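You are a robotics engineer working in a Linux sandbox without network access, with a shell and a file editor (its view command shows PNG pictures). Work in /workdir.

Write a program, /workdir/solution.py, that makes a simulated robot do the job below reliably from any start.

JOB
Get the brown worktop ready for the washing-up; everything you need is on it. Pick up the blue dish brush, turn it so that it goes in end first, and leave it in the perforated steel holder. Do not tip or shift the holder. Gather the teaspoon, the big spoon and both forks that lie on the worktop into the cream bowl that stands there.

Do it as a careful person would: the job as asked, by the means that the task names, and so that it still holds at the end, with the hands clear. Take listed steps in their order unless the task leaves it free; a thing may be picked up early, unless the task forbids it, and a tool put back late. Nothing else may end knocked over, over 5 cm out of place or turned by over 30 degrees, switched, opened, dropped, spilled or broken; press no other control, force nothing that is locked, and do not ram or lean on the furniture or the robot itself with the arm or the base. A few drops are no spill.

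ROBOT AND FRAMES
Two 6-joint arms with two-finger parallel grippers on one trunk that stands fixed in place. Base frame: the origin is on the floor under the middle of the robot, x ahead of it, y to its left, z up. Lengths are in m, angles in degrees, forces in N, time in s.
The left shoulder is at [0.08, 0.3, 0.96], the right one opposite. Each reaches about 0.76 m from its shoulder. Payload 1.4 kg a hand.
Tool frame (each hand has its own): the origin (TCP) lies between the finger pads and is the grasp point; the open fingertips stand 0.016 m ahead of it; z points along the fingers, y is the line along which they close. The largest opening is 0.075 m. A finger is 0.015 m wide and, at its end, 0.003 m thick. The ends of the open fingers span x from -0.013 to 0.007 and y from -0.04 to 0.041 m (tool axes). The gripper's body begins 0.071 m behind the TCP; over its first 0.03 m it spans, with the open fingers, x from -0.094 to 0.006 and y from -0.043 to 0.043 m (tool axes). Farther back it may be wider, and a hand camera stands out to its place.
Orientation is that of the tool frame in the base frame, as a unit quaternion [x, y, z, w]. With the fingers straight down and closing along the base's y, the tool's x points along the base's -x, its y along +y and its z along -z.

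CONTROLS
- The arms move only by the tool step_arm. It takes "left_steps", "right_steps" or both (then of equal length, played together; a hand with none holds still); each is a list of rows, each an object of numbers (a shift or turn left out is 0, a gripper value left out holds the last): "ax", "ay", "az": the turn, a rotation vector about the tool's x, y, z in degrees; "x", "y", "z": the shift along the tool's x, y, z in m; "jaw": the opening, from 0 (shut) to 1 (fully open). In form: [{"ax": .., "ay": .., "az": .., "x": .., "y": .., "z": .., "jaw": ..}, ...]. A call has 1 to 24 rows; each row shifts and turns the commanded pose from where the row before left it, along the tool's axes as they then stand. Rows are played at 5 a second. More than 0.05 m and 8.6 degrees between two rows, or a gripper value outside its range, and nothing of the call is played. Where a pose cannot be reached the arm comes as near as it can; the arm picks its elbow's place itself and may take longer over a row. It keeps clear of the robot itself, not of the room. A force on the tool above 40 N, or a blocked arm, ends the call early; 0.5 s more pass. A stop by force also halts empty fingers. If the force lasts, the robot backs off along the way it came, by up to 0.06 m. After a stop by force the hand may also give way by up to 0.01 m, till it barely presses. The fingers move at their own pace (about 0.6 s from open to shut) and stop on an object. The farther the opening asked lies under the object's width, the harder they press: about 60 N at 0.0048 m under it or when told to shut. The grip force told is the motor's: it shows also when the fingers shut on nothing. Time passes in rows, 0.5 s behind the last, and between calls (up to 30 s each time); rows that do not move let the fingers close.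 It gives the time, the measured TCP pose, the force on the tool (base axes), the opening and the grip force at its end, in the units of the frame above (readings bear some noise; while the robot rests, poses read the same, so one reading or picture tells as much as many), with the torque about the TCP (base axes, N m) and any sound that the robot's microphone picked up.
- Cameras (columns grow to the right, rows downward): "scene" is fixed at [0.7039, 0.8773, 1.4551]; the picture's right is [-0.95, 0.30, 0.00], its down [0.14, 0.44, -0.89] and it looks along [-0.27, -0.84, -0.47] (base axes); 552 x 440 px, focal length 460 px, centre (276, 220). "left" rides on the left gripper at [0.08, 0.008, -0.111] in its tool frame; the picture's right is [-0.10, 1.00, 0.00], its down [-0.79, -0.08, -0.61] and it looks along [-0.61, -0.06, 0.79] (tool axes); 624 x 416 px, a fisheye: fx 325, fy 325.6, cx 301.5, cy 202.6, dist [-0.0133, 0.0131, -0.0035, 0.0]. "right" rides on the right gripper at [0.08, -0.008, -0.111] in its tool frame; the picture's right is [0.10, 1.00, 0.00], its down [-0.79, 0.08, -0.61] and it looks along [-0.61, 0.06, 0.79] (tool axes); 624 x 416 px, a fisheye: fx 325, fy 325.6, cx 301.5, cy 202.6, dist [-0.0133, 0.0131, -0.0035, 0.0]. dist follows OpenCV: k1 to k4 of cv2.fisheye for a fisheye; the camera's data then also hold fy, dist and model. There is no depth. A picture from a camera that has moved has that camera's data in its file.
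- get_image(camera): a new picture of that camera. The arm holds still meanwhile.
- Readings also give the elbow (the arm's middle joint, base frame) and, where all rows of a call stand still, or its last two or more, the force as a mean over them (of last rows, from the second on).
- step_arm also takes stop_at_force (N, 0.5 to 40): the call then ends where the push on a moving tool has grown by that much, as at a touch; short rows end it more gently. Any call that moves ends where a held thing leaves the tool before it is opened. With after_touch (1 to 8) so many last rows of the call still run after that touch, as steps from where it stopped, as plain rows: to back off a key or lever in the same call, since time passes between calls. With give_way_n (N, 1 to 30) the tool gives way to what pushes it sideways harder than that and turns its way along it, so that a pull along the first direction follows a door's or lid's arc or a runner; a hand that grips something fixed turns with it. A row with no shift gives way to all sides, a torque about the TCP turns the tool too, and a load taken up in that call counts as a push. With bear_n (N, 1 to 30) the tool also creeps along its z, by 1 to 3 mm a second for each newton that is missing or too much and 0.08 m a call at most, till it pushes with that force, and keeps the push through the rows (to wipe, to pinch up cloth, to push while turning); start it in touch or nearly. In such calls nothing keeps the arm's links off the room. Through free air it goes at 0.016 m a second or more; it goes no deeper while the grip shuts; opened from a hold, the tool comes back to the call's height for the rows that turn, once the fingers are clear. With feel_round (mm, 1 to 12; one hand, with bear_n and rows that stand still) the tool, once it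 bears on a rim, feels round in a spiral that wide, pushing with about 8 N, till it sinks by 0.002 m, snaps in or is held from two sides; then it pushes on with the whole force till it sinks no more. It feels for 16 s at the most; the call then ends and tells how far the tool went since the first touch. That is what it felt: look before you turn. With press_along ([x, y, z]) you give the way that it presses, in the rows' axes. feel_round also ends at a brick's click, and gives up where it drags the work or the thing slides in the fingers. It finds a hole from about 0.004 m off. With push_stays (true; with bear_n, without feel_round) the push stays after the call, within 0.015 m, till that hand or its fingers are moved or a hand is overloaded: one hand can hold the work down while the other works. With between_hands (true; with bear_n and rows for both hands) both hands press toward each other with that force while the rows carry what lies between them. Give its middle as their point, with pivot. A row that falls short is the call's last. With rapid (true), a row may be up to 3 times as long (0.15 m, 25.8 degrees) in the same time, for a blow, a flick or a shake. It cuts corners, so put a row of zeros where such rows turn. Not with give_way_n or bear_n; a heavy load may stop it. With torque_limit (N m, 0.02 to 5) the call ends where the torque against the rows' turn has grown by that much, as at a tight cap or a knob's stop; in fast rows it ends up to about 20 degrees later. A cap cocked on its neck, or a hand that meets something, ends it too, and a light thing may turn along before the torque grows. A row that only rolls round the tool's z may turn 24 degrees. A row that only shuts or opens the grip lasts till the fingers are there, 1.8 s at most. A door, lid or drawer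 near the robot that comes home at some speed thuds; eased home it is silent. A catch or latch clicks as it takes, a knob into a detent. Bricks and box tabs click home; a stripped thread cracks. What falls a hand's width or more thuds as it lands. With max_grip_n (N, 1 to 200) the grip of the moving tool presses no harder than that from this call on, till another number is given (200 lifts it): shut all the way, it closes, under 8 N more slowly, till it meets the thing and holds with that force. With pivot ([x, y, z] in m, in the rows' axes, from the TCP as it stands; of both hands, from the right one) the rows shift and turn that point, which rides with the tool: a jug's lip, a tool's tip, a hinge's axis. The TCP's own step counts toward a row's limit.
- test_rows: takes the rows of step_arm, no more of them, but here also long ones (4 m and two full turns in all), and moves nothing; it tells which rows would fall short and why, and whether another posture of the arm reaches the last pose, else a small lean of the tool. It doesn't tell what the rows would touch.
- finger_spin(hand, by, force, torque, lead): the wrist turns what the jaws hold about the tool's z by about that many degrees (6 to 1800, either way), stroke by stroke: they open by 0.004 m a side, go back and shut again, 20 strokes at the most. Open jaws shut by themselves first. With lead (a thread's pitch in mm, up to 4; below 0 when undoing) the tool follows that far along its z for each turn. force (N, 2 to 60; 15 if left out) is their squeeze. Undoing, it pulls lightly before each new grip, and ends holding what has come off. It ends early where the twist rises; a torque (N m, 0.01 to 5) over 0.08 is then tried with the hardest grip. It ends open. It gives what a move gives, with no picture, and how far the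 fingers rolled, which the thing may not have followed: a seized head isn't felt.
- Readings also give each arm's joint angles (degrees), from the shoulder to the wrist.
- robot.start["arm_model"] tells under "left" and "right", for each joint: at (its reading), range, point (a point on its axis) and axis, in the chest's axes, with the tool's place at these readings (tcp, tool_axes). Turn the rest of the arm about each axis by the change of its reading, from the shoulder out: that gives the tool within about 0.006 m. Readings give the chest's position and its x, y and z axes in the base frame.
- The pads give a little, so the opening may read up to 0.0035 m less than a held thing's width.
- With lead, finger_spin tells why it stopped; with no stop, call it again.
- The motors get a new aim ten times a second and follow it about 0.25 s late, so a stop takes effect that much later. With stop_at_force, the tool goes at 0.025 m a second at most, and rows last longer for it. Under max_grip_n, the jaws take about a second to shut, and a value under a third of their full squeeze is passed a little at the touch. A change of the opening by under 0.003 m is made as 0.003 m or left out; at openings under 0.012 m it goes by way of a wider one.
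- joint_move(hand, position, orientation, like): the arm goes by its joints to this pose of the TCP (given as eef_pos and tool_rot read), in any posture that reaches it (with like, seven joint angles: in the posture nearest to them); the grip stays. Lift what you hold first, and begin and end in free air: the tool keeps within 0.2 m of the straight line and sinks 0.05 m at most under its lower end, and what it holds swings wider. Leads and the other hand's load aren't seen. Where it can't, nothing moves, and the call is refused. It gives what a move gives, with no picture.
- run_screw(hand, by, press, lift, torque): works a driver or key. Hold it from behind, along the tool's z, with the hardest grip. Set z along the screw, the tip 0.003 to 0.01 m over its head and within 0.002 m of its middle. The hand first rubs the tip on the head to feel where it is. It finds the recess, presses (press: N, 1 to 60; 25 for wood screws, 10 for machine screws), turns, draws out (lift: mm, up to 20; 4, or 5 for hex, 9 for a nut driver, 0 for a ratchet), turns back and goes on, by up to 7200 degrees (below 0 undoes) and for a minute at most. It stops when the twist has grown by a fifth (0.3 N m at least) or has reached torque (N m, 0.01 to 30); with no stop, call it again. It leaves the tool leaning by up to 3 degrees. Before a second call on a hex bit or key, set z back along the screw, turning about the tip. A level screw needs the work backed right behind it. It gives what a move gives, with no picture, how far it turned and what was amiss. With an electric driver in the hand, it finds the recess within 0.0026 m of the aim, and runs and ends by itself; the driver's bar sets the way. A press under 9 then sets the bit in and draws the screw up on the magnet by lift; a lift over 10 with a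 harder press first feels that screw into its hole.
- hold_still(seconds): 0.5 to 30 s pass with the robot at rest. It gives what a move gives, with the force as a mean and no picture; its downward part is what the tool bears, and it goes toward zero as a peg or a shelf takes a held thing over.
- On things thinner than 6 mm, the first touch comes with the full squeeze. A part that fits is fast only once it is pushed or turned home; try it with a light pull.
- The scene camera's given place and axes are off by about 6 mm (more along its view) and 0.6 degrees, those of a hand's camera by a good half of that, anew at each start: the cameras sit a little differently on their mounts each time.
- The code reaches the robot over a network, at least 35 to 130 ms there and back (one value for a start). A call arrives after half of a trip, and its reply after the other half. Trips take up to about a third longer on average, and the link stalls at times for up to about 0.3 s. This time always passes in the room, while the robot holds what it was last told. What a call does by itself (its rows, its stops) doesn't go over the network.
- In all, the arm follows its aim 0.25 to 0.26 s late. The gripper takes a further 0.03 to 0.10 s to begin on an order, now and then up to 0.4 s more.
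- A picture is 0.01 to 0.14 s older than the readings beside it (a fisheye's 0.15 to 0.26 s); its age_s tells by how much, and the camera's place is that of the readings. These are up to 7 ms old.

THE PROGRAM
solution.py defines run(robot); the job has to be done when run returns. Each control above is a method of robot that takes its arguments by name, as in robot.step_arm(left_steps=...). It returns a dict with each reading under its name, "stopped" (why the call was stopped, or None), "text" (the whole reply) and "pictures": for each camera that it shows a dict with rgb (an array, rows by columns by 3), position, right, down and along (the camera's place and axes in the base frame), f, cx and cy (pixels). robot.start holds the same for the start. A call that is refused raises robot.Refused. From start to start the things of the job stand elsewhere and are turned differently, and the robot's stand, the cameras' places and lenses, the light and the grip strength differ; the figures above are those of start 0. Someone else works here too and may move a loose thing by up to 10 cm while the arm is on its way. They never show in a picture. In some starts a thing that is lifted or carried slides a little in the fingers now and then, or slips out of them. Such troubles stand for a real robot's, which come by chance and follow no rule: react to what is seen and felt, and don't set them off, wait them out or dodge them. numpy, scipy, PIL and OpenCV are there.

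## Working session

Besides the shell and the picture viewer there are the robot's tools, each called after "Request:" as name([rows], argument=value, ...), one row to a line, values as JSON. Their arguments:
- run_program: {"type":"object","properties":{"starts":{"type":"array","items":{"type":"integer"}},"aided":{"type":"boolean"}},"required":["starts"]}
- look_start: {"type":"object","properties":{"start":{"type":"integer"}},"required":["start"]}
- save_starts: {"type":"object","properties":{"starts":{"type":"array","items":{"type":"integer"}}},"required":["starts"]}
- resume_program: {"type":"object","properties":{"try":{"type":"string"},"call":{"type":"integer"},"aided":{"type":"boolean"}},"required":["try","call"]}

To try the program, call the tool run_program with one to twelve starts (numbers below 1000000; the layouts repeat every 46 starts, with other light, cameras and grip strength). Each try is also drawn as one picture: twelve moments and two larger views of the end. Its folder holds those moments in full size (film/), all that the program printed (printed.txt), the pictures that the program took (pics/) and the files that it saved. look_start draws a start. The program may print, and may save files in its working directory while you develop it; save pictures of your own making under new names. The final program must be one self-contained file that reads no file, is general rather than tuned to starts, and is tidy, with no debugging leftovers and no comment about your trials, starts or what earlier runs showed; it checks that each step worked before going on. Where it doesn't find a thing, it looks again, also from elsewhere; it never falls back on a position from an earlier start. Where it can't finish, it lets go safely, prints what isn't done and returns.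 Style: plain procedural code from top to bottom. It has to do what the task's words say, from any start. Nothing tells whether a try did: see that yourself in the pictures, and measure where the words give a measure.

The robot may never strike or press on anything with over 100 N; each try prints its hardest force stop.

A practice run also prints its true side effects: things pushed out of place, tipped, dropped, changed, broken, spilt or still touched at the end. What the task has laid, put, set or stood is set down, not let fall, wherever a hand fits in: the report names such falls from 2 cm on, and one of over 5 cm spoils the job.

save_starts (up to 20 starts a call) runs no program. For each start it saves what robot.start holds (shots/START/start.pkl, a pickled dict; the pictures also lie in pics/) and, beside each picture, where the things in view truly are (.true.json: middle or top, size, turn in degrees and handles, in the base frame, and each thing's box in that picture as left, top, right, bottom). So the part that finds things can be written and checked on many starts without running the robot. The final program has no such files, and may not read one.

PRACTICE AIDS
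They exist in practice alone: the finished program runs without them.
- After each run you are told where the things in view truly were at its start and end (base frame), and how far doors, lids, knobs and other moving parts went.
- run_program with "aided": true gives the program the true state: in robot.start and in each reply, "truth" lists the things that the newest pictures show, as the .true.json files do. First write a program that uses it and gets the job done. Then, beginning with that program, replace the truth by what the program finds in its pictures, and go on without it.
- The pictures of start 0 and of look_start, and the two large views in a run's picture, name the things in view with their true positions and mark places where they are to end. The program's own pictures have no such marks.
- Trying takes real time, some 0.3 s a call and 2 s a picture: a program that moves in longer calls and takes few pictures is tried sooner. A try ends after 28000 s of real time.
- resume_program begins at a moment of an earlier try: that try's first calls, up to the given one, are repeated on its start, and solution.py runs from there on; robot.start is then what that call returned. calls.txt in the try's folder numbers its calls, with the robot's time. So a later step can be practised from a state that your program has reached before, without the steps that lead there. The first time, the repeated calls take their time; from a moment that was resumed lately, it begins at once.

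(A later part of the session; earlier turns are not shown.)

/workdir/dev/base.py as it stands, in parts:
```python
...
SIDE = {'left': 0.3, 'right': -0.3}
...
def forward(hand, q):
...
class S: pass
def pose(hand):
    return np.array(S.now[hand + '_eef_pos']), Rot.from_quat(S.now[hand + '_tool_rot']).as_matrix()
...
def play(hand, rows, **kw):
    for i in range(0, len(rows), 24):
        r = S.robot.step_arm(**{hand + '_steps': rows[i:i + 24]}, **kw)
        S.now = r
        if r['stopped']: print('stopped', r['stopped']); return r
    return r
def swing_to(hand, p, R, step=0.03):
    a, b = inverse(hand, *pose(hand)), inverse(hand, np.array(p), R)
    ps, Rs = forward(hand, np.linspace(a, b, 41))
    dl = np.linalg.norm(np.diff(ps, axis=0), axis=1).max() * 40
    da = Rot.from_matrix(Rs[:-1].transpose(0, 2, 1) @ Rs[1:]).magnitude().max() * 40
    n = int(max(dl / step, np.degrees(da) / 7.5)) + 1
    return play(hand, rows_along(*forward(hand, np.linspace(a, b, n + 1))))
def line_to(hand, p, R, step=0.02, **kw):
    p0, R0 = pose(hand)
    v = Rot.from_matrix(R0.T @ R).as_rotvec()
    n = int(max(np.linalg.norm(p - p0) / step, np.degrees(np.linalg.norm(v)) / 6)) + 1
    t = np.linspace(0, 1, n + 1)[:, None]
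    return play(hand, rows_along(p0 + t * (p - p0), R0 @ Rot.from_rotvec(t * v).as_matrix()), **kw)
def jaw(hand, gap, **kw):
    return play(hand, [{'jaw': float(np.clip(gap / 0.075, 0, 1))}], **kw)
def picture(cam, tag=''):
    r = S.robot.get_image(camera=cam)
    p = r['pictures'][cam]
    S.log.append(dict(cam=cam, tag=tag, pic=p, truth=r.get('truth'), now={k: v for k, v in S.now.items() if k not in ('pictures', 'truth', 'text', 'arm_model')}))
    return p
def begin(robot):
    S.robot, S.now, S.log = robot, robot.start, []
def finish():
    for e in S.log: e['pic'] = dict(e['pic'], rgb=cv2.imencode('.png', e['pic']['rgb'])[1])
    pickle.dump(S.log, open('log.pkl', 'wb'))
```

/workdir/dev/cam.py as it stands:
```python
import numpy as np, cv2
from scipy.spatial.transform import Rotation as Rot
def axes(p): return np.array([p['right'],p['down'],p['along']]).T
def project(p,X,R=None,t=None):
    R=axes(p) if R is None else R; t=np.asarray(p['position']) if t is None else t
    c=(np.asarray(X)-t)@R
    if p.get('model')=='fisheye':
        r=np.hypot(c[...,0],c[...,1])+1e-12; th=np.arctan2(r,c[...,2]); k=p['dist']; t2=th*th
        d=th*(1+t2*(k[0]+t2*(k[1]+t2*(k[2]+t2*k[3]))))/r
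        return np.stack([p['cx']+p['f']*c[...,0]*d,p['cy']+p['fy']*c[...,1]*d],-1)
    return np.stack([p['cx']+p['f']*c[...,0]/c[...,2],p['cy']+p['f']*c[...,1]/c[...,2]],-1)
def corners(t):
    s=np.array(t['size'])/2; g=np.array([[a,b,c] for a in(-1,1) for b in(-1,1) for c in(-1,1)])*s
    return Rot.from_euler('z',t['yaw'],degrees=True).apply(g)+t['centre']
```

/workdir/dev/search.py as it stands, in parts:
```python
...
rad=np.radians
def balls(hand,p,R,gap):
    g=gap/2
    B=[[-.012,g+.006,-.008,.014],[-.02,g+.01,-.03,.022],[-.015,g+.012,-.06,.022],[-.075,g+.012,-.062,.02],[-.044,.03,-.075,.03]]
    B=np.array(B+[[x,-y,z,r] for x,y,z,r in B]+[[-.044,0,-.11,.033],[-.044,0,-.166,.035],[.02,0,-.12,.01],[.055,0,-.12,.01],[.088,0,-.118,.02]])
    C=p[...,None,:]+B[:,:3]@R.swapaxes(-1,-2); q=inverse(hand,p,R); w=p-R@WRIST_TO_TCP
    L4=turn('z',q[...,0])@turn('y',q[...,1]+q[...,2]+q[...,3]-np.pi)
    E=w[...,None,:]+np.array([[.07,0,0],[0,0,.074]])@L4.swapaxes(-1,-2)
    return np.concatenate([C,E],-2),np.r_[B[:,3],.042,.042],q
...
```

```bash
cd /workdir; cat > dev/pick_views.py <<'E'
import sys; sys.path.insert(0,'/workdir/dev')
from search import *
from cam import project
np.set_printoptions(precision=2,suppress=True,linewidth=150)
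rng=np.random.default_rng(1)
GM=np.full((416,624),1,np.uint8); cv2.fillPoly(GM,[np.int32([[300,140],[405,280],[485,330],[485,416],[140,416],[140,300],[200,280]])],0)
X,Y=np.meshgrid(np.arange(.35,.78,.03),np.arange(-.54,.58,.03)); G=np.c_[X.ravel(),Y.ravel(),.85+0*X.ravel()]
def cam(h,q):
    s=np.sign(SIDE[h]); p,R=forward(h,q)
    return dict(position=p+R@[.08,.008*s,-.111],right=R@[-.1*s,.995,0],down=R@[-.788,-.077*s,-.611],along=R@[-.609,-.06*s,.791],f=325,fy=325,cx=301.5,cy=202.6,dist=[0,0,0,0],model='fisheye')
def qual(h,q):
    c=cam(h,q); u=project(c,G); ok=(u[:,0]>10)&(u[:,0]<614)&(u[:,1]>10)&(u[:,1]<406); u=np.clip(u,0,[623,415]).astype(int); ok&=GM[u[:,1],u[:,0]]>0
    d=c['position']-G; n=np.linalg.norm(d,axis=1); return ok*(d[:,2]/n)**2*np.minimum(1,.4/n)
mir=np.array([-1,1,1,1,-1,-1])
C=[]
while len(C)<2500:
    q=rad(5*np.round(rng.uniform([-45,-25,35,50,-50,-110],[25,40,110,80,50,110])/5))
    p,R=forward('left',q); B,r,_=balls('left',p,R,0)
    if (B[:,2]-r).min()<1.04 or (B[:,0]+r).max()>.62 or (B[:,1]-r).min()<-.02 or (B[:,1]+r).max()>.6 or (B[:,2]+r).max()>1.38: continue
    C.append((q,qual('left',q)+qual('right',q*mir)))
Qs=np.array([c[0] for c in C]); A=np.array([c[1] for c in C]); sel=list(range(7))
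def val(tot,idx):
    d=np.linalg.norm((Qs[:,None]-Qs[idx][None])*[1,1,1,1,1,.4],axis=2).min(1)
    return -np.exp(-tot/.8).mean(1)*10+np.minimum(d,.6)*.25
for it in range(40):
    k=it%7; o=[s for j,s in enumerate(sel) if j!=k]; sel[k]=val(A[o].sum(0)+A,o).argmax()
sel.sort(key=lambda i:Qs[i][5])
for i in sel: c=cam('left',Qs[i]); print(np.degrees(Qs[i]).round().astype(int).tolist(),c['position'],c['along'])
print(A[sel].sum(0).reshape(X.shape).T[::2,::3].round(1))
E
python3 dev/pick_views.py
```

```text
[-25, 30, 40, 70, -30, -100] [0.38 0.   1.29] [ 0.6  -0.13 -0.79]
[-10, 20, 55, 75, -45, -45] [0.32 0.16 1.24] [ 0.76 -0.42 -0.49]
[0, 35, 35, 80, 25, 95] [0.49 0.43 1.26] [ 0.39 -0.21 -0.9 ]
[-45, -25, 105, 75, 40, 105] [0.29 0.25 1.28] [ 0.2  -0.1  -0.97]
[0, 20, 65, 60, 20, 105] [0.49 0.43 1.24] [ 0.36 -0.27 -0.89]
[-30, 15, 60, 75, 30, 110] [0.46 0.22 1.31] [ 0.18 -0.2  -0.96]
[-25, 0, 90, 60, 50, 110] [0.4  0.27 1.29] [ 0.32  0.13 -0.94]
[[3.1 3.8 4.1 3.9 1.8 3.1 1.8 2.7 2.3 3.9 4.1 3.8 3.1]
 [3.3 4.  4.3 3.8 3.5 3.7 4.4 3.7 3.5 3.8 4.3 4.1 3.3]
 [3.5 4.  3.5 3.6 4.4 3.9 4.  3.9 4.4 4.4 3.5 4.1 3.5]
 [3.3 3.9 3.9 3.  3.3 3.4 3.6 3.8 3.3 3.  4.6 3.9 3.3]
 [2.9 3.8 4.2 2.9 3.5 2.8 4.2 3.8 2.8 2.9 4.2 4.1 2.8]
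 [2.2 3.5 2.7 3.3 3.6 3.3 3.3 3.3 3.6 3.3 2.7 3.5 2.1]
 [1.9 2.6 2.8 2.8 3.1 2.8 2.8 2.8 3.1 2.8 2.8 2.6 1.8]
 [1.7 2.3 2.4 2.6 2.9 2.3 2.3 2.3 2.8 2.3 2.4 2.2 1.7]]
```

```bash
cd /workdir; cat dev/base.py > solution.py; cat >> solution.py <<'E'
SURVEY = [[0, 3, 72, 83, 0, 0], [-10, 20, 55, 75, -45, -45], [-25, 30, 40, 70, -30, -100], [0, 20, 60, 75, -5, -90], [-25, -10, 105, 75, 10, 20],
          [0, 20, 65, 60, 20, 105], [-30, 15, 60, 75, 30, 110], [-45, -25, 105, 75, 40, 105]]
def run(robot):
    begin(robot)
    rad = np.radians
    for c in ['scene', 'left', 'right']:
        S.log.append(dict(cam=c, tag='start', pic=robot.start['pictures'][c], truth=robot.start.get('truth'), now={k: v for k, v in S.now.items() if k not in ('pictures', 'truth', 'text', 'arm_model')}))
    for h in SIDE:
        p, R = pose(h)
        line_to(h, p + [0, 0, 0.09], R)
        jaw(h, 0)
        swing_to(h, *forward(h, rad(SURVEY[0])))
    for h in SIDE:
        m = np.array([1, 1, 1, 1, 1, 1] if h == 'left' else [-1, 1, 1, 1, -1, -1])
        for q in SURVEY:
            swing_to(h, *forward(h, rad(q) * m)); play(h, [{'x': 0}]); picture(h, 'S')
        swing_to(h, *forward(h, rad(SURVEY[0])))
    finish()
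E
```

```text
(no output)
```

Request:
run_program(starts=[46,47,49,54,55,58,59,64,68,69,76,77])

```text
start 46: the program ran to its end; ended at 71 s after 56 calls; force stops 0; side effects: none; picture: runs/008_start46/film.png
truly, at the start (base frame, m): dish brush middle [0.614, -0.429, 0.868], turned -1.0 degrees; cutlery holder top [0.72, -0.276, 0.852], turned 124.0 degrees; teaspoon middle [0.449, -0.27, 0.855], turned -167.0 degrees; bowl top [0.51, -0.068, 0.863], turned 160.0 degrees; spoon middle [0.52, -0.335, 0.857], turned 0.0 degrees; fork middle [0.516, 0.082, 0.859], turned 179.0 degrees; fork middle [0.52, 0.334, 0.859], turned -52.0 degrees; salt shaker middle [0.69, 0.336, 0.892], turned -90.0 degrees; white caddy middle [0.537, 0.335, 0.575], turned -69.0 degrees; cutlery drawer middle [0.59, 0.274, 0.564], slid to 0.0 (shut 0.0, open 0.3); bowl middle [0.51, -0.068, 0.879], turned 160.0 degrees
truly, at the end (base frame, m): dish brush middle [0.614, -0.429, 0.868], turned -1.0 degrees; cutlery holder top [0.72, -0.276, 0.852], turned 124.0 degrees; teaspoon middle [0.449, -0.27, 0.855], turned -167.0 degrees; bowl top [0.51, -0.068, 0.863], turned 160.0 degrees; spoon middle [0.52, -0.335, 0.857], turned 0.0 degrees; fork middle [0.516, 0.082, 0.859], turned 179.0 degrees; fork middle [0.52, 0.334, 0.859], turned -52.0 degrees; bowl middle [0.51, -0.068, 0.879], turned 160.0 degrees; sliding worktop middle [0.597, -0.16, 0.837], slid to 0.0 (shut 0.0, open 0.305); salt shaker middle [0.69, 0.336, 0.892], turned -90.0 degrees; cutlery holder middle [0.72, -0.276, 0.922], turned 124.0 degrees
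truly, parts that move: cutlery drawer slides from 0 (shut) to 300 (open) mm: 0 at the start, 0 to 0 on the way, 0 at the end; sliding worktop slides from 0 (shut) to 305 (open) mm: 0 at the start, 0 to 0 on the way, 0 at the end; narrow seat headrest slides from 0 (shut) to 60 (open) mm: -0 at the start, -0 to -0 on the way, -0 at the end; passenger headrest slides from 0 (shut) to 60 (open) mm: -0 at the start, -0 to -0 on the way, -0 at the end

start 47: the program ran to its end; ended at 75 s after 56 calls; force stops 0; side effects: none; picture: runs/008_start47/film.png
truly, at the start (base frame, m): dish brush middle [0.5, -0.21, 0.868], turned 0.0 degrees; cutlery holder top [0.691, -0.043, 0.852], turned -111.0 degrees; teaspoon middle [0.431, -0.026, 0.855], turned -105.0 degrees; bowl top [0.435, 0.15, 0.863], turned -92.0 degrees; spoon middle [0.433, -0.142, 0.857], turned -2.0 degrees; fork middle [0.519, 0.281, 0.859], turned -8.0 degrees; fork middle [0.476, 0.407, 0.859], turned -156.0 degrees; bowl middle [0.435, 0.15, 0.879], turned -92.0 degrees; sliding worktop middle [0.547, 0.04, 0.837], slid to 0.0 (shut 0.0, open 0.305); salt shaker middle [0.64, 0.497, 0.892], turned -90.0 degrees; bowl middle [0.468, 0.179, 0.6], turned -90.0 degrees; bowl middle [0.468, 0.161, 0.6], turned -91.0 degrees; plate middle [0.5, 0.1, 0.58], turned -90.0 degrees; cutlery holder middle [0.691, -0.043, 0.922], turned -111.0 degrees; cutlery drawer middle [0.54, 0.474, 0.564], slid to 0.0 (shut 0.0, open 0.3); breakfast board middle [0.522, 0.055, 0.573], turned -90.0 degrees
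truly, at the end (base frame, m): dish brush middle [0.5, -0.21, 0.868], turned 0.0 degrees; teaspoon middle [0.431, -0.026, 0.855], turned -105.0 degrees; bowl top [0.435, 0.15, 0.863], turned -92.0 degrees; spoon middle [0.433, -0.142, 0.857], turned -2.0 degrees; fork middle [0.519, 0.281, 0.859], turned -8.0 degrees; fork middle [0.476, 0.407, 0.859], turned -156.0 degrees; bowl middle [0.435, 0.15, 0.879], turned -92.0 degrees; salt shaker middle [0.64, 0.497, 0.892], turned -90.0 degrees; sliding worktop middle [0.547, 0.04, 0.837], slid to 0.0 (shut 0.0, open 0.305)
truly, parts that move: sliding worktop slides from 0 (shut) to 305 (open) mm: 0 at the start, 0 to 0 on the way, 0 at the end; cutlery drawer slides from 0 (shut) to 300 (open) mm: 0 at the start, 0 to 0 on the way, 0 at the end; passenger headrest slides from 0 (shut) to 60 (open) mm: -0 at the start, -0 to -0 on the way, -0 at the end; narrow seat headrest slides from 0 (shut) to 60 (open) mm: -0 at the start, -0 to -0 on the way, -0 at the end

start 49: the program ran to its end; ended at 69 s after 56 calls; force stops 0; side effects: none; picture: runs/008_start49/film.png
truly, at the start (base frame, m): dish brush middle [0.496, -0.436, 0.868], turned 171.0 degrees; cutlery holder top [0.62, -0.24, 0.852], turned -90.0 degrees; teaspoon middle [0.452, -0.193, 0.855], turned -16.0 degrees; bowl top [0.518, -0.035, 0.863], turned 113.0 degrees; spoon middle [0.52, -0.335, 0.857], turned 0.0 degrees; fork middle [0.659, 0.105, 0.859], turned 180.0 degrees; fork middle [0.471, 0.276, 0.859], turned 12.0 degrees; salt shaker middle [0.69, 0.296, 0.892], turned -90.0 degrees; white caddy middle [0.537, 0.335, 0.575], turned -69.0 degrees; bowl middle [0.518, -0.035, 0.879], turned 113.0 degrees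; cutlery drawer middle [0.59, 0.274, 0.564], slid to 0.0 (shut 0.0, open 0.3)
truly, at the end (base frame, m): dish brush middle [0.496, -0.436, 0.868], turned 171.0 degrees; cutlery holder top [0.62, -0.24, 0.852], turned -90.0 degrees; teaspoon middle [0.452, -0.193, 0.855], turned -16.0 degrees; bowl top [0.518, -0.035, 0.863], turned 113.0 degrees; spoon middle [0.52, -0.335, 0.857], turned 0.0 degrees; fork middle [0.659, 0.105, 0.859], turned 180.0 degrees; fork middle [0.471, 0.276, 0.859], turned 12.0 degrees; cutlery holder middle [0.62, -0.24, 0.922], turned -90.0 degrees; sliding worktop middle [0.597, -0.16, 0.837], slid to 0.0 (shut 0.0, open 0.305); bowl middle [0.518, -0.035, 0.879], turned 113.0 degrees; salt shaker middle [0.69, 0.296, 0.892], turned -90.0 degrees
truly, parts that move: cutlery drawer slides from 0 (shut) to 300 (open) mm: 0 at the start, 0 to 0 on the way, 0 at the end; sliding worktop slides from 0 (shut) to 305 (open) mm: 0 at the start, 0 to 0 on the way, 0 at the end; narrow seat headrest slides from 0 (shut) to 60 (open) mm: -0 at the start, -0 to -0 on the way, -0 at the end; passenger headrest slides from 0 (shut) to 60 (open) mm: -0 at the start, -0 to -0 on the way, -0 at the end

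start 54: the program ran to its end; ended at 73 s after 56 calls; force stops 0; side effects: none; picture: runs/008_start54/film.png
truly, at the start (base frame, m): dish brush middle [0.5, -0.31, 0.868], turned 0.0 degrees; cutlery holder top [0.662, -0.087, 0.852], turned -9.0 degrees; teaspoon middle [0.416, -0.184, 0.855], turned 7.0 degrees; bowl top [0.424, 0.042, 0.863], turned 72.0 degrees; spoon middle [0.463, -0.245, 0.857], turned 4.0 degrees; fork middle [0.519, 0.21, 0.859], turned 4.0 degrees; fork middle [0.478, 0.379, 0.859], turned -139.0 degrees; bowl middle [0.424, 0.042, 0.879], turned 72.0 degrees; salt shaker middle [0.64, 0.447, 0.892], turned -90.0 degrees; sliding worktop middle [0.547, -0.06, 0.837], slid to 0.0 (shut 0.0, open 0.305); cutlery holder middle [0.662, -0.087, 0.922], turned -9.0 degrees; cutlery drawer middle [0.54, 0.374, 0.564], slid to 0.0 (shut 0.0, open 0.3)
truly, at the end (base frame, m): dish brush middle [0.5, -0.31, 0.868], turned 0.0 degrees; teaspoon middle [0.416, -0.184, 0.855], turned 7.0 degrees; bowl top [0.424, 0.042, 0.863], turned 72.0 degrees; spoon middle [0.463, -0.245, 0.857], turned 4.0 degrees; fork middle [0.519, 0.21, 0.859], turned 4.0 degrees; fork middle [0.478, 0.379, 0.859], turned -139.0 degrees; bowl middle [0.424, 0.042, 0.879], turned 72.0 degrees; salt shaker middle [0.64, 0.447, 0.892], turned -90.0 degrees; sliding worktop middle [0.547, -0.06, 0.837], slid to 0.0 (shut 0.0, open 0.305); cutlery holder middle [0.662, -0.087, 0.922], turned -9.0 degrees
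truly, parts that move: sliding worktop slides from 0 (shut) to 305 (open) mm: 0 at the start, 0 to 0 on the way, 0 at the end; cutlery drawer slides from 0 (shut) to 300 (open) mm: 0 at the start, 0 to 0 on the way, 0 at the end; passenger headrest slides from 0 (shut) to 60 (open) mm: -0 at the start, -0 to -0 on the way, -0 at the end; narrow seat headrest slides from 0 (shut) to 60 (open) mm: -0 at the start, -0 to -0 on the way, -0 at the end

start 55: the program ran to its end; ended at 75 s after 56 calls; force stops 0; side effects: none; picture: runs/008_start55/film.png
truly, at the start (base frame, m): dish brush middle [0.5, -0.31, 0.868], turned 0.0 degrees; teaspoon middle [0.413, -0.129, 0.855], turned -121.0 degrees; bowl top [0.46, 0.05, 0.863], turned -90.0 degrees; spoon middle [0.51, -0.246, 0.857], turned -2.0 degrees; fork middle [0.643, 0.156, 0.859], turned 51.0 degrees; fork middle [0.53, 0.384, 0.859], turned 15.0 degrees; bowl middle [0.46, 0.05, 0.879], turned -90.0 degrees; sliding worktop middle [0.547, -0.06, 0.837], slid to 0.0 (shut 0.0, open 0.305); cutlery holder middle [0.67, -0.13, 0.922], turned -113.0 degrees; cutlery drawer middle [0.54, 0.374, 0.564], slid to 0.0 (shut 0.0, open 0.3); salt shaker middle [0.72, 0.49, 0.892], turned -90.0 degrees; bowl middle [0.468, 0.079, 0.6], turned -90.0 degrees; bowl middle [0.468, 0.061, 0.6], turned -91.0 degrees; breakfast board middle [0.51, -0.07, 0.571], turned -90.0 degrees; breakfast board middle [0.516, -0.058, 0.572], turned -90.0 degrees; breakfast board middle [0.522, -0.045, 0.573], turned -90.0 degrees
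truly, at the end (base frame, m): dish brush middle [0.5, -0.31, 0.868], turned 0.0 degrees; teaspoon middle [0.413, -0.129, 0.855], turned -121.0 degrees; bowl top [0.46, 0.05, 0.863], turned -90.0 degrees; spoon middle [0.51, -0.246, 0.857], turned -2.0 degrees; fork middle [0.643, 0.156, 0.859], turned 51.0 degrees; fork middle [0.53, 0.384, 0.859], turned 15.0 degrees; bowl middle [0.46, 0.05, 0.879], turned -90.0 degrees; cutlery holder middle [0.67, -0.13, 0.922], turned -113.0 degrees; sliding worktop middle [0.547, -0.06, 0.837], slid to 0.0 (shut 0.0, open 0.305)
truly, parts that move: sliding worktop slides from 0 (shut) to 305 (open) mm: 0 at the start, 0 to 0 on the way, 0 at the end; cutlery drawer slides from 0 (shut) to 300 (open) mm: 0 at the start, 0 to 0 on the way, 0 at the end; passenger headrest slides from 0 (shut) to 60 (open) mm: -0 at the start, -0 to -0 on the way, -0 at the end; narrow seat headrest slides from 0 (shut) to 60 (open) mm: -0 at the start, -0 to -0 on the way, -0 at the end

start 58: the program ran to its end; ended at 71 s after 56 calls; force stops 0; side effects: none; picture: runs/008_start58/film.png
truly, at the start (base frame, m): dish brush middle [0.5, -0.41, 0.868], turned 0.0 degrees; teaspoon middle [0.412, -0.239, 0.855], turned -178.0 degrees; bowl top [0.533, -0.067, 0.863], turned 3.0 degrees; spoon middle [0.477, -0.321, 0.857], turned -171.0 degrees; fork middle [0.515, 0.064, 0.859], turned 2.0 degrees; fork middle [0.41, 0.307, 0.859], turned 5.0 degrees; salt shaker middle [0.581, 0.39, 0.892], turned -90.0 degrees; cutlery drawer middle [0.54, 0.274, 0.564], slid to 0.0 (shut 0.0, open 0.3); bowl middle [0.533, -0.067, 0.879], turned 3.0 degrees; bowl middle [0.468, -0.021, 0.6], turned -90.0 degrees
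truly, at the end (base frame, m): dish brush middle [0.5, -0.41, 0.868], turned 0.0 degrees; teaspoon middle [0.412, -0.239, 0.855], turned -178.0 degrees; bowl top [0.533, -0.067, 0.863], turned 3.0 degrees; spoon middle [0.477, -0.321, 0.857], turned -171.0 degrees; fork middle [0.515, 0.064, 0.859], turned 2.0 degrees; fork middle [0.41, 0.307, 0.859], turned 5.0 degrees; salt shaker middle [0.581, 0.39, 0.892], turned -90.0 degrees; sliding worktop middle [0.547, -0.16, 0.837], slid to 0.0 (shut 0.0, open 0.305); cutlery holder middle [0.667, -0.282, 0.922], turned 83.0 degrees; bowl middle [0.533, -0.067, 0.879], turned 3.0 degrees; rosette sticker middle [0.789, -0.244, 1.12], turned -90.0 degrees
truly, parts that move: cutlery drawer slides from 0 (shut) to 300 (open) mm: 0 at the start, 0 to 0 on the way, 0 at the end; sliding worktop slides from 0 (shut) to 305 (open) mm: 0 at the start, 0 to 0 on the way, 0 at the end; narrow seat headrest slides from 0 (shut) to 60 (open) mm: -0 at the start, -0 to -0 on the way, -0 at the end; passenger headrest slides from 0 (shut) to 60 (open) mm: -0 at the start, -0 to -0 on the way, -0 at the end

start 59: the program ran to its end; ended at 73 s after 56 calls; force stops 0; side effects: none; picture: runs/008_start59/film.png
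truly, at the start (base frame, m): dish brush middle [0.549, -0.428, 0.868], turned 16.0 degrees; cutlery holder top [0.629, -0.18, 0.852], turned -158.0 degrees; teaspoon middle [0.432, -0.225, 0.855], turned 135.0 degrees; bowl top [0.412, -0.056, 0.863], turned -86.0 degrees; spoon middle [0.47, -0.335, 0.857], turned 0.0 degrees; fork middle [0.447, 0.097, 0.859], turned 5.0 degrees; fork middle [0.453, 0.204, 0.859], turned -154.0 degrees; salt shaker middle [0.64, 0.435, 0.892], turned -90.0 degrees; cutlery drawer middle [0.54, 0.274, 0.564], slid to 0.0 (shut 0.0, open 0.3); bowl middle [0.412, -0.056, 0.879], turned -86.0 degrees; bowl middle [0.468, -0.021, 0.6], turned -90.0 degrees
truly, at the end (base frame, m): dish brush middle [0.549, -0.428, 0.868], turned 16.0 degrees; cutlery holder top [0.629, -0.18, 0.852], turned -158.0 degrees; teaspoon middle [0.432, -0.225, 0.855], turned 135.0 degrees; bowl top [0.412, -0.056, 0.863], turned -86.0 degrees; spoon middle [0.47, -0.335, 0.857], turned 0.0 degrees; fork middle [0.447, 0.097, 0.859], turned 5.0 degrees; fork middle [0.453, 0.204, 0.859], turned -154.0 degrees; bowl middle [0.412, -0.056, 0.879], turned -86.0 degrees; sliding worktop middle [0.547, -0.16, 0.837], slid to 0.0 (shut 0.0, open 0.305); cutlery holder middle [0.629, -0.18, 0.922], turned -158.0 degrees; salt shaker middle [0.64, 0.435, 0.892], turned -90.0 degrees; rosette sticker middle [0.789, -0.244, 1.12], turned -90.0 degrees
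truly, parts that move: cutlery drawer slides from 0 (shut) to 300 (open) mm: 0 at the start, 0 to 0 on the way, 0 at the end; sliding worktop slides from 0 (shut) to 305 (open) mm: 0 at the start, 0 to 0 on the way, 0 at the end; narrow seat headrest slides from 0 (shut) to 60 (open) mm: -0 at the start, -0 to -0 on the way, -0 at the end; passenger headrest slides from 0 (shut) to 60 (open) mm: -0 at the start, -0 to -0 on the way, -0 at the end

start 64: the program ran to its end; ended at 69 s after 56 calls; force stops 0; side effects: none; picture: runs/008_start64/film.png
truly, at the start (base frame, m): dish brush middle [0.611, -0.377, 0.868], turned -165.0 degrees; cutlery holder top [0.712, -0.196, 0.852], turned 14.0 degrees; teaspoon middle [0.467, -0.192, 0.855], turned -139.0 degrees; bowl top [0.525, -0.012, 0.863], turned 99.0 degrees; spoon middle [0.52, -0.285, 0.857], turned 0.0 degrees; fork middle [0.581, 0.16, 0.859], turned 13.0 degrees; fork middle [0.572, 0.453, 0.859], turned -47.0 degrees; bowl middle [0.525, -0.012, 0.879], turned 99.0 degrees; salt shaker middle [0.69, 0.484, 0.892], turned -90.0 degrees; cutlery drawer middle [0.59, 0.324, 0.564], slid to 0.0 (shut 0.0, open 0.3); bowl middle [0.518, 0.029, 0.6], turned -90.0 degrees; bowl middle [0.518, 0.011, 0.6], turned -91.0 degrees
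truly, at the end (base frame, m): dish brush middle [0.611, -0.377, 0.868], turned -165.0 degrees; teaspoon middle [0.467, -0.192, 0.855], turned -139.0 degrees; bowl top [0.525, -0.012, 0.863], turned 99.0 degrees; spoon middle [0.52, -0.285, 0.857], turned 0.0 degrees; fork middle [0.581, 0.16, 0.859], turned 13.0 degrees; fork middle [0.572, 0.453, 0.859], turned -47.0 degrees; sliding worktop middle [0.597, -0.11, 0.837], slid to 0.0 (shut 0.0, open 0.305); bowl middle [0.525, -0.012, 0.879], turned 99.0 degrees; cutlery holder middle [0.712, -0.196, 0.922], turned 14.0 degrees; salt shaker middle [0.69, 0.484, 0.892], turned -90.0 degrees
truly, parts that move: cutlery drawer slides from 0 (shut) to 300 (open) mm: 0 at the start, 0 to 0 on the way, 0 at the end; sliding worktop slides from 0 (shut) to 305 (open) mm: 0 at the start, 0 to 0 on the way, 0 at the end; narrow seat headrest slides from 0 (shut) to 60 (open) mm: -0 at the start, -0 to -0 on the way, -0 at the end; passenger headrest slides from 0 (shut) to 60 (open) mm: -0 at the start, -0 to -0 on the way, -0 at the end

start 68: the program ran to its end; ended at 70 s after 56 calls; force stops 0; side effects: none; picture: runs/008_start68/film.png
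truly, at the start (base frame, m): dish brush middle [0.466, -0.293, 0.868], turned 151.0 degrees; teaspoon middle [0.355, -0.085, 0.855], turned 82.0 degrees; bowl top [0.483, 0.023, 0.863], turned -87.0 degrees; spoon middle [0.489, -0.152, 0.857], turned -169.0 degrees; fork middle [0.619, 0.157, 0.859], turned -89.0 degrees; fork middle [0.441, 0.327, 0.859], turned 34.0 degrees; salt shaker middle [0.604, 0.49, 0.892], turned -90.0 degrees; bowl middle [0.483, 0.023, 0.879], turned -87.0 degrees; sliding worktop middle [0.547, -0.06, 0.837], slid to 0.0 (shut 0.0, open 0.305); cutlery drawer middle [0.54, 0.374, 0.564], slid to 0.0 (shut 0.0, open 0.3); bowl middle [0.468, 0.079, 0.6], turned -90.0 degrees; bowl middle [0.468, 0.061, 0.6], turned -91.0 degrees; cutlery holder middle [0.688, -0.175, 0.922], turned -67.0 degrees; bowl rack middle [0.468, 0.085, 0.552], turned -90.0 degrees; breakfast board middle [0.51, -0.07, 0.571], turned -90.0 degrees; breakfast board middle [0.516, -0.058, 0.572], turned -90.0 degrees
truly, at the end (base frame, m): dish brush middle [0.466, -0.293, 0.868], turned 151.0 degrees; cutlery holder top [0.688, -0.175, 0.852], turned -67.0 degrees; teaspoon middle [0.355, -0.085, 0.855], turned 82.0 degrees; bowl top [0.483, 0.023, 0.863], turned -87.0 degrees; spoon middle [0.489, -0.152, 0.857], turned -169.0 degrees; fork middle [0.619, 0.157, 0.859], turned -89.0 degrees; fork middle [0.441, 0.327, 0.859], turned 34.0 degrees; salt shaker middle [0.604, 0.49, 0.892], turned -90.0 degrees; bowl middle [0.483, 0.023, 0.879], turned -87.0 degrees; cutlery holder middle [0.688, -0.175, 0.922], turned -67.0 degrees; sliding worktop middle [0.547, -0.06, 0.837], slid to 0.0 (shut 0.0, open 0.305)
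truly, parts that move: sliding worktop slides from 0 (shut) to 305 (open) mm: 0 at the start, 0 to 0 on the way, 0 at the end; cutlery drawer slides from 0 (shut) to 300 (open) mm: 0 at the start, 0 to 0 on the way, 0 at the end; passenger headrest slides from 0 (shut) to 60 (open) mm: -0 at the start, -0 to -0 on the way, -0 at the end; narrow seat headrest slides from 0 (shut) to 60 (open) mm: -0 at the start, -0 to -0 on the way, -0 at the end

start 69: the program ran to its end; ended at 70 s after 56 calls; force stops 0; side effects: none; picture: runs/008_start69/film.png
truly, at the start (base frame, m): dish brush middle [0.566, -0.492, 0.868], turned -9.0 degrees; cutlery holder top [0.749, -0.318, 0.852], turned -173.0 degrees; teaspoon middle [0.467, -0.276, 0.855], turned -158.0 degrees; bowl top [0.523, -0.086, 0.863], turned -167.0 degrees; spoon middle [0.513, -0.408, 0.857], turned 177.0 degrees; fork middle [0.603, 0.063, 0.859], turned -170.0 degrees; fork middle [0.544, 0.231, 0.859], turned 121.0 degrees; white caddy middle [0.537, 0.285, 0.575], turned -69.0 degrees; salt shaker middle [0.745, 0.34, 0.892], turned -90.0 degrees; cutlery drawer middle [0.59, 0.224, 0.564], slid to 0.0 (shut 0.0, open 0.3); bowl middle [0.523, -0.086, 0.879], turned -167.0 degrees
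truly, at the end (base frame, m): dish brush middle [0.566, -0.492, 0.868], turned -9.0 degrees; cutlery holder top [0.749, -0.318, 0.852], turned -173.0 degrees; teaspoon middle [0.467, -0.276, 0.855], turned -158.0 degrees; bowl top [0.523, -0.086, 0.863], turned -167.0 degrees; spoon middle [0.513, -0.408, 0.857], turned 177.0 degrees; fork middle [0.603, 0.063, 0.859], turned -170.0 degrees; fork middle [0.544, 0.231, 0.859], turned 121.0 degrees; bowl middle [0.523, -0.086, 0.879], turned -167.0 degrees; sliding worktop middle [0.597, -0.21, 0.837], slid to 0.0 (shut 0.0, open 0.305); cutlery holder middle [0.749, -0.318, 0.922], turned -173.0 degrees; salt shaker middle [0.745, 0.34, 0.892], turned -90.0 degrees
truly, parts that move: cutlery drawer slides from 0 (shut) to 300 (open) mm: 0 at the start, 0 to 0 on the way, 0 at the end; sliding worktop slides from 0 (shut) to 305 (open) mm: 0 at the start, 0 to 0 on the way, 0 at the end; narrow seat headrest slides from 0 (shut) to 60 (open) mm: -0 at the start, -0 to -0 on the way, -0 at the end; passenger headrest slides from 0 (shut) to 60 (open) mm: -0 at the start, -0 to -0 on the way, -0 at the end

start 76: the program ran to its end; ended at 72 s after 56 calls; force stops 0; side effects: none; picture: runs/008_start76/film.png
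truly, at the start (base frame, m): dish brush middle [0.597, -0.42, 0.868], turned -12.0 degrees; cutlery holder top [0.632, -0.206, 0.852], turned 167.0 degrees; teaspoon middle [0.415, -0.199, 0.855], turned 177.0 degrees; bowl top [0.444, -0.056, 0.863], turned 172.0 degrees; spoon middle [0.379, -0.388, 0.857], turned -88.0 degrees; fork middle [0.5, 0.08, 0.859], turned 0.0 degrees; fork middle [0.594, 0.367, 0.859], turned -81.0 degrees; salt shaker middle [0.689, 0.39, 0.892], turned -90.0 degrees; cutlery drawer middle [0.54, 0.274, 0.564], slid to 0.0 (shut 0.0, open 0.3); bowl middle [0.444, -0.056, 0.879], turned 172.0 degrees; bowl middle [0.468, -0.021, 0.6], turned -90.0 degrees
truly, at the end (base frame, m): dish brush middle [0.597, -0.42, 0.868], turned -12.0 degrees; cutlery holder top [0.632, -0.206, 0.852], turned 167.0 degrees; teaspoon middle [0.415, -0.199, 0.855], turned 177.0 degrees; bowl top [0.444, -0.056, 0.863], turned 172.0 degrees; spoon middle [0.379, -0.388, 0.857], turned -88.0 degrees; fork middle [0.5, 0.08, 0.859], turned 0.0 degrees; fork middle [0.594, 0.367, 0.859], turned -81.0 degrees; cutlery holder middle [0.632, -0.206, 0.922], turned 167.0 degrees; bowl middle [0.444, -0.056, 0.879], turned 172.0 degrees; sliding worktop middle [0.547, -0.16, 0.837], slid to 0.0 (shut 0.0, open 0.305); salt shaker middle [0.689, 0.39, 0.892], turned -90.0 degrees; rosette sticker middle [0.789, -0.244, 1.12], turned -90.0 degrees
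truly, parts that move: cutlery drawer slides from 0 (shut) to 300 (open) mm: 0 at the start, 0 to 0 on the way, 0 at the end; sliding worktop slides from 0 (shut) to 305 (open) mm: 0 at the start, 0 to 0 on the way, 0 at the end; narrow seat headrest slides from 0 (shut) to 60 (open) mm: -0 at the start, -0 to -0 on the way, -0 at the end; passenger headrest slides from 0 (shut) to 60 (open) mm: -0 at the start, -0 to -0 on the way, -0 at the end

start 77: the program ran to its end; ended at 71 s after 56 calls; force stops 0; side effects: none; picture: runs/008_start77/film.png
truly, at the start (base frame, m): dish brush middle [0.529, -0.46, 0.868], turned 7.0 degrees; cutlery holder top [0.672, -0.269, 0.852], turned 88.0 degrees; teaspoon middle [0.465, -0.244, 0.855], turned -47.0 degrees; bowl top [0.479, -0.053, 0.863], turned 64.0 degrees; spoon middle [0.52, -0.385, 0.857], turned 0.0 degrees; fork middle [0.642, -0.031, 0.859], turned 81.0 degrees; fork middle [0.582, 0.301, 0.859], turned -113.0 degrees; white caddy middle [0.537, 0.285, 0.575], turned -69.0 degrees; salt shaker middle [0.746, 0.34, 0.892], turned -90.0 degrees; bowl middle [0.479, -0.053, 0.879], turned 64.0 degrees; cutlery drawer middle [0.59, 0.224, 0.564], slid to 0.0 (shut 0.0, open 0.3)
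truly, at the end (base frame, m): dish brush middle [0.529, -0.46, 0.868], turned 7.0 degrees; cutlery holder top [0.672, -0.269, 0.852], turned 88.0 degrees; teaspoon middle [0.465, -0.244, 0.855], turned -47.0 degrees; bowl top [0.479, -0.053, 0.863], turned 64.0 degrees; spoon middle [0.52, -0.385, 0.857], turned 0.0 degrees; fork middle [0.642, -0.031, 0.859], turned 81.0 degrees; fork middle [0.582, 0.301, 0.859], turned -113.0 degrees; bowl middle [0.479, -0.053, 0.879], turned 64.0 degrees; sliding worktop middle [0.597, -0.21, 0.837], slid to 0.0 (shut 0.0, open 0.305); cutlery holder middle [0.672, -0.269, 0.922], turned 88.0 degrees; salt shaker middle [0.746, 0.34, 0.892], turned -90.0 degrees
truly, parts that move: cutlery drawer slides from 0 (shut) to 300 (open) mm: 0 at the start, 0 to 0 on the way, 0 at the end; sliding worktop slides from 0 (shut) to 305 (open) mm: 0 at the start, 0 to 0 on the way, 0 at the end; narrow seat headrest slides from 0 (shut) to 60 (open) mm: -0 at the start, -0 to -0 on the way, -0 at the end; passenger headrest slides from 0 (shut) to 60 (open) mm: -0 at the start, -0 to -0 on the way, -0 at the end
```

```bash
cd /workdir; ls; ls dev; cat dev/base.py
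```

```text
dev
pics
runs
shots
solution.py
start0
view
ba.py
ba2.py
ba3.py
base.py
boxfit.py
cam.py
cat.py
handview.py
mont.py
ov.py
pick_views.py
rect.py
search.py
shape.py
tab.py
import numpy as np, cv2, pickle
from scipy.spatial.transform import Rotation as Rot
TABLE_Z = 0.848
SIDE = {'left': 0.3, 'right': -0.3}
UPPER, FORE, FORE_RISE = 0.264, np.hypot(0.245, 0.06), np.arctan2(0.06, 0.245)
WRIST_LINK = 0.074
WRIST_TO_TCP = np.array([0.044, 0.0, 0.1663])
LOW = np.radians([-100, -88, 22, -88, -88, -118])
HIGH = np.radians([100, 118, 175, 88, 88, 118])
DOWN = np.diag([-1.0, 1.0, -1.0])
def turn(axis, angle):
    return Rot.from_rotvec(np.multiply.outer(angle, np.eye(3)['xyz'.index(axis)])).as_matrix()
def tool_axes(heading, tilt=0.0, roll=0.0):
    return turn('z', heading) @ turn('y', -tilt) @ DOWN @ turn('z', roll)
def forward(hand, q):
    q = np.asarray(q, float)
    swing = turn('z', q[..., 0])
    fore = q[..., 1] + q[..., 2] - np.pi / 2 - FORE_RISE
    pitch = q[..., 1] + q[..., 2] + q[..., 3] - np.pi
    r = 0.02 + UPPER * np.sin(q[..., 1]) + FORE * np.cos(fore) - WRIST_LINK * np.sin(pitch)
    z = UPPER * np.cos(q[..., 1]) - FORE * np.sin(fore) - WRIST_LINK * np.cos(pitch)
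    wrist = swing[..., 0] * r[..., None] + np.multiply.outer(z, [0, 0, 1]) + [0.06, SIDE[hand], 0.96]
    R = swing @ turn('y', pitch) @ turn('x', q[..., 4]) @ DOWN @ turn('z', q[..., 5])
    return wrist + R @ WRIST_TO_TCP, R
def inverse(hand, p, R):
    w = p - R @ WRIST_TO_TCP - [0.06, SIDE[hand], 0.96]
    q1 = np.arctan2(w[..., 1], w[..., 0])
    M = turn('z', -q1) @ R
    q5 = np.arcsin(np.clip(M[..., 1, 2], -1, 1))
    pitch = np.arctan2(-M[..., 0, 2], -M[..., 2, 2])
    q6 = np.arctan2(M[..., 1, 0], M[..., 1, 1])
    r = np.hypot(w[..., 0], w[..., 1]) - 0.02 + WRIST_LINK * np.sin(pitch)
    z = w[..., 2] + WRIST_LINK * np.cos(pitch)
    d = np.hypot(r, z)
    bend = np.arccos(np.clip((d * d - UPPER ** 2 - FORE ** 2) / (2 * UPPER * FORE), -1, 1))
    q2 = np.arctan2(r, z) - np.arctan2(FORE * np.sin(bend), UPPER + FORE * np.cos(bend))
    q3 = bend + FORE_RISE
    return np.stack([q1, q2, q3, pitch + np.pi - q2 - q3, q5, q6], -1)
def margin(q):
    return np.degrees(np.minimum(q - LOW, HIGH - q).min(-1))
class S: pass
def pose(hand):
    return np.array(S.now[hand + '_eef_pos']), Rot.from_quat(S.now[hand + '_tool_rot']).as_matrix()
def rows_along(ps, Rs):
    rows = []
    for i in range(len(ps) - 1):
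        s = Rs[i].T @ (ps[i + 1] - ps[i]); a = Rot.from_matrix(Rs[i].T @ Rs[i + 1]).as_rotvec(degrees=True)
        rows.append(dict(zip(['x', 'y', 'z', 'ax', 'ay', 'az'], map(float, np.r_[s, a]))))
    return rows
def play(hand, rows, **kw):
    for i in range(0, len(rows), 24):
        r = S.robot.step_arm(**{hand + '_steps': rows[i:i + 24]}, **kw)
        S.now = r
        if r['stopped']: print('stopped', r['stopped']); return r
    return r
def swing_to(hand, p, R, step=0.03):
    a, b = inverse(hand, *pose(hand)), inverse(hand, np.array(p), R)
    ps, Rs = forward(hand, np.linspace(a, b, 41))
    dl = np.linalg.norm(np.diff(ps, axis=0), axis=1).max() * 40
    da = Rot.from_matrix(Rs[:-1].transpose(0, 2, 1) @ Rs[1:]).magnitude().max() * 40
    n = int(max(dl / step, np.degrees(da) / 7.5)) + 1
    return play(hand, rows_along(*forward(hand, np.linspace(a, b, n + 1))))
def line_to(hand, p, R, step=0.02, **kw):
    p0, R0 = pose(hand)
    v = Rot.from_matrix(R0.T @ R).as_rotvec()
    n = int(max(np.linalg.norm(p - p0) / step, np.degrees(np.linalg.norm(v)) / 6)) + 1
    t = np.linspace(0, 1, n + 1)[:, None]
    return play(hand, rows_along(p0 + t * (p - p0), R0 @ Rot.from_rotvec(t * v).as_matrix()), **kw)
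def jaw(hand, gap, **kw):
    return play(hand, [{'jaw': float(np.clip(gap / 0.075, 0, 1))}], **kw)
def picture(cam, tag=''):
    r = S.robot.get_image(camera=cam)
    p = r['pictures'][cam]
    S.log.append(dict(cam=cam, tag=tag, pic=p, truth=r.get('truth'), now={k: v for k, v in S.now.items() if k not in ('pictures', 'truth', 'text', 'arm_model')}))
    return p
def begin(robot):
    S.robot, S.now, S.log = robot, robot.start, []
def finish():
    for e in S.log: e['pic'] = dict(e['pic'], rgb=cv2.imencode('.png', e['pic']['rgb'])[1])
    pickle.dump(S.log, open('log.pkl', 'wb'))
```

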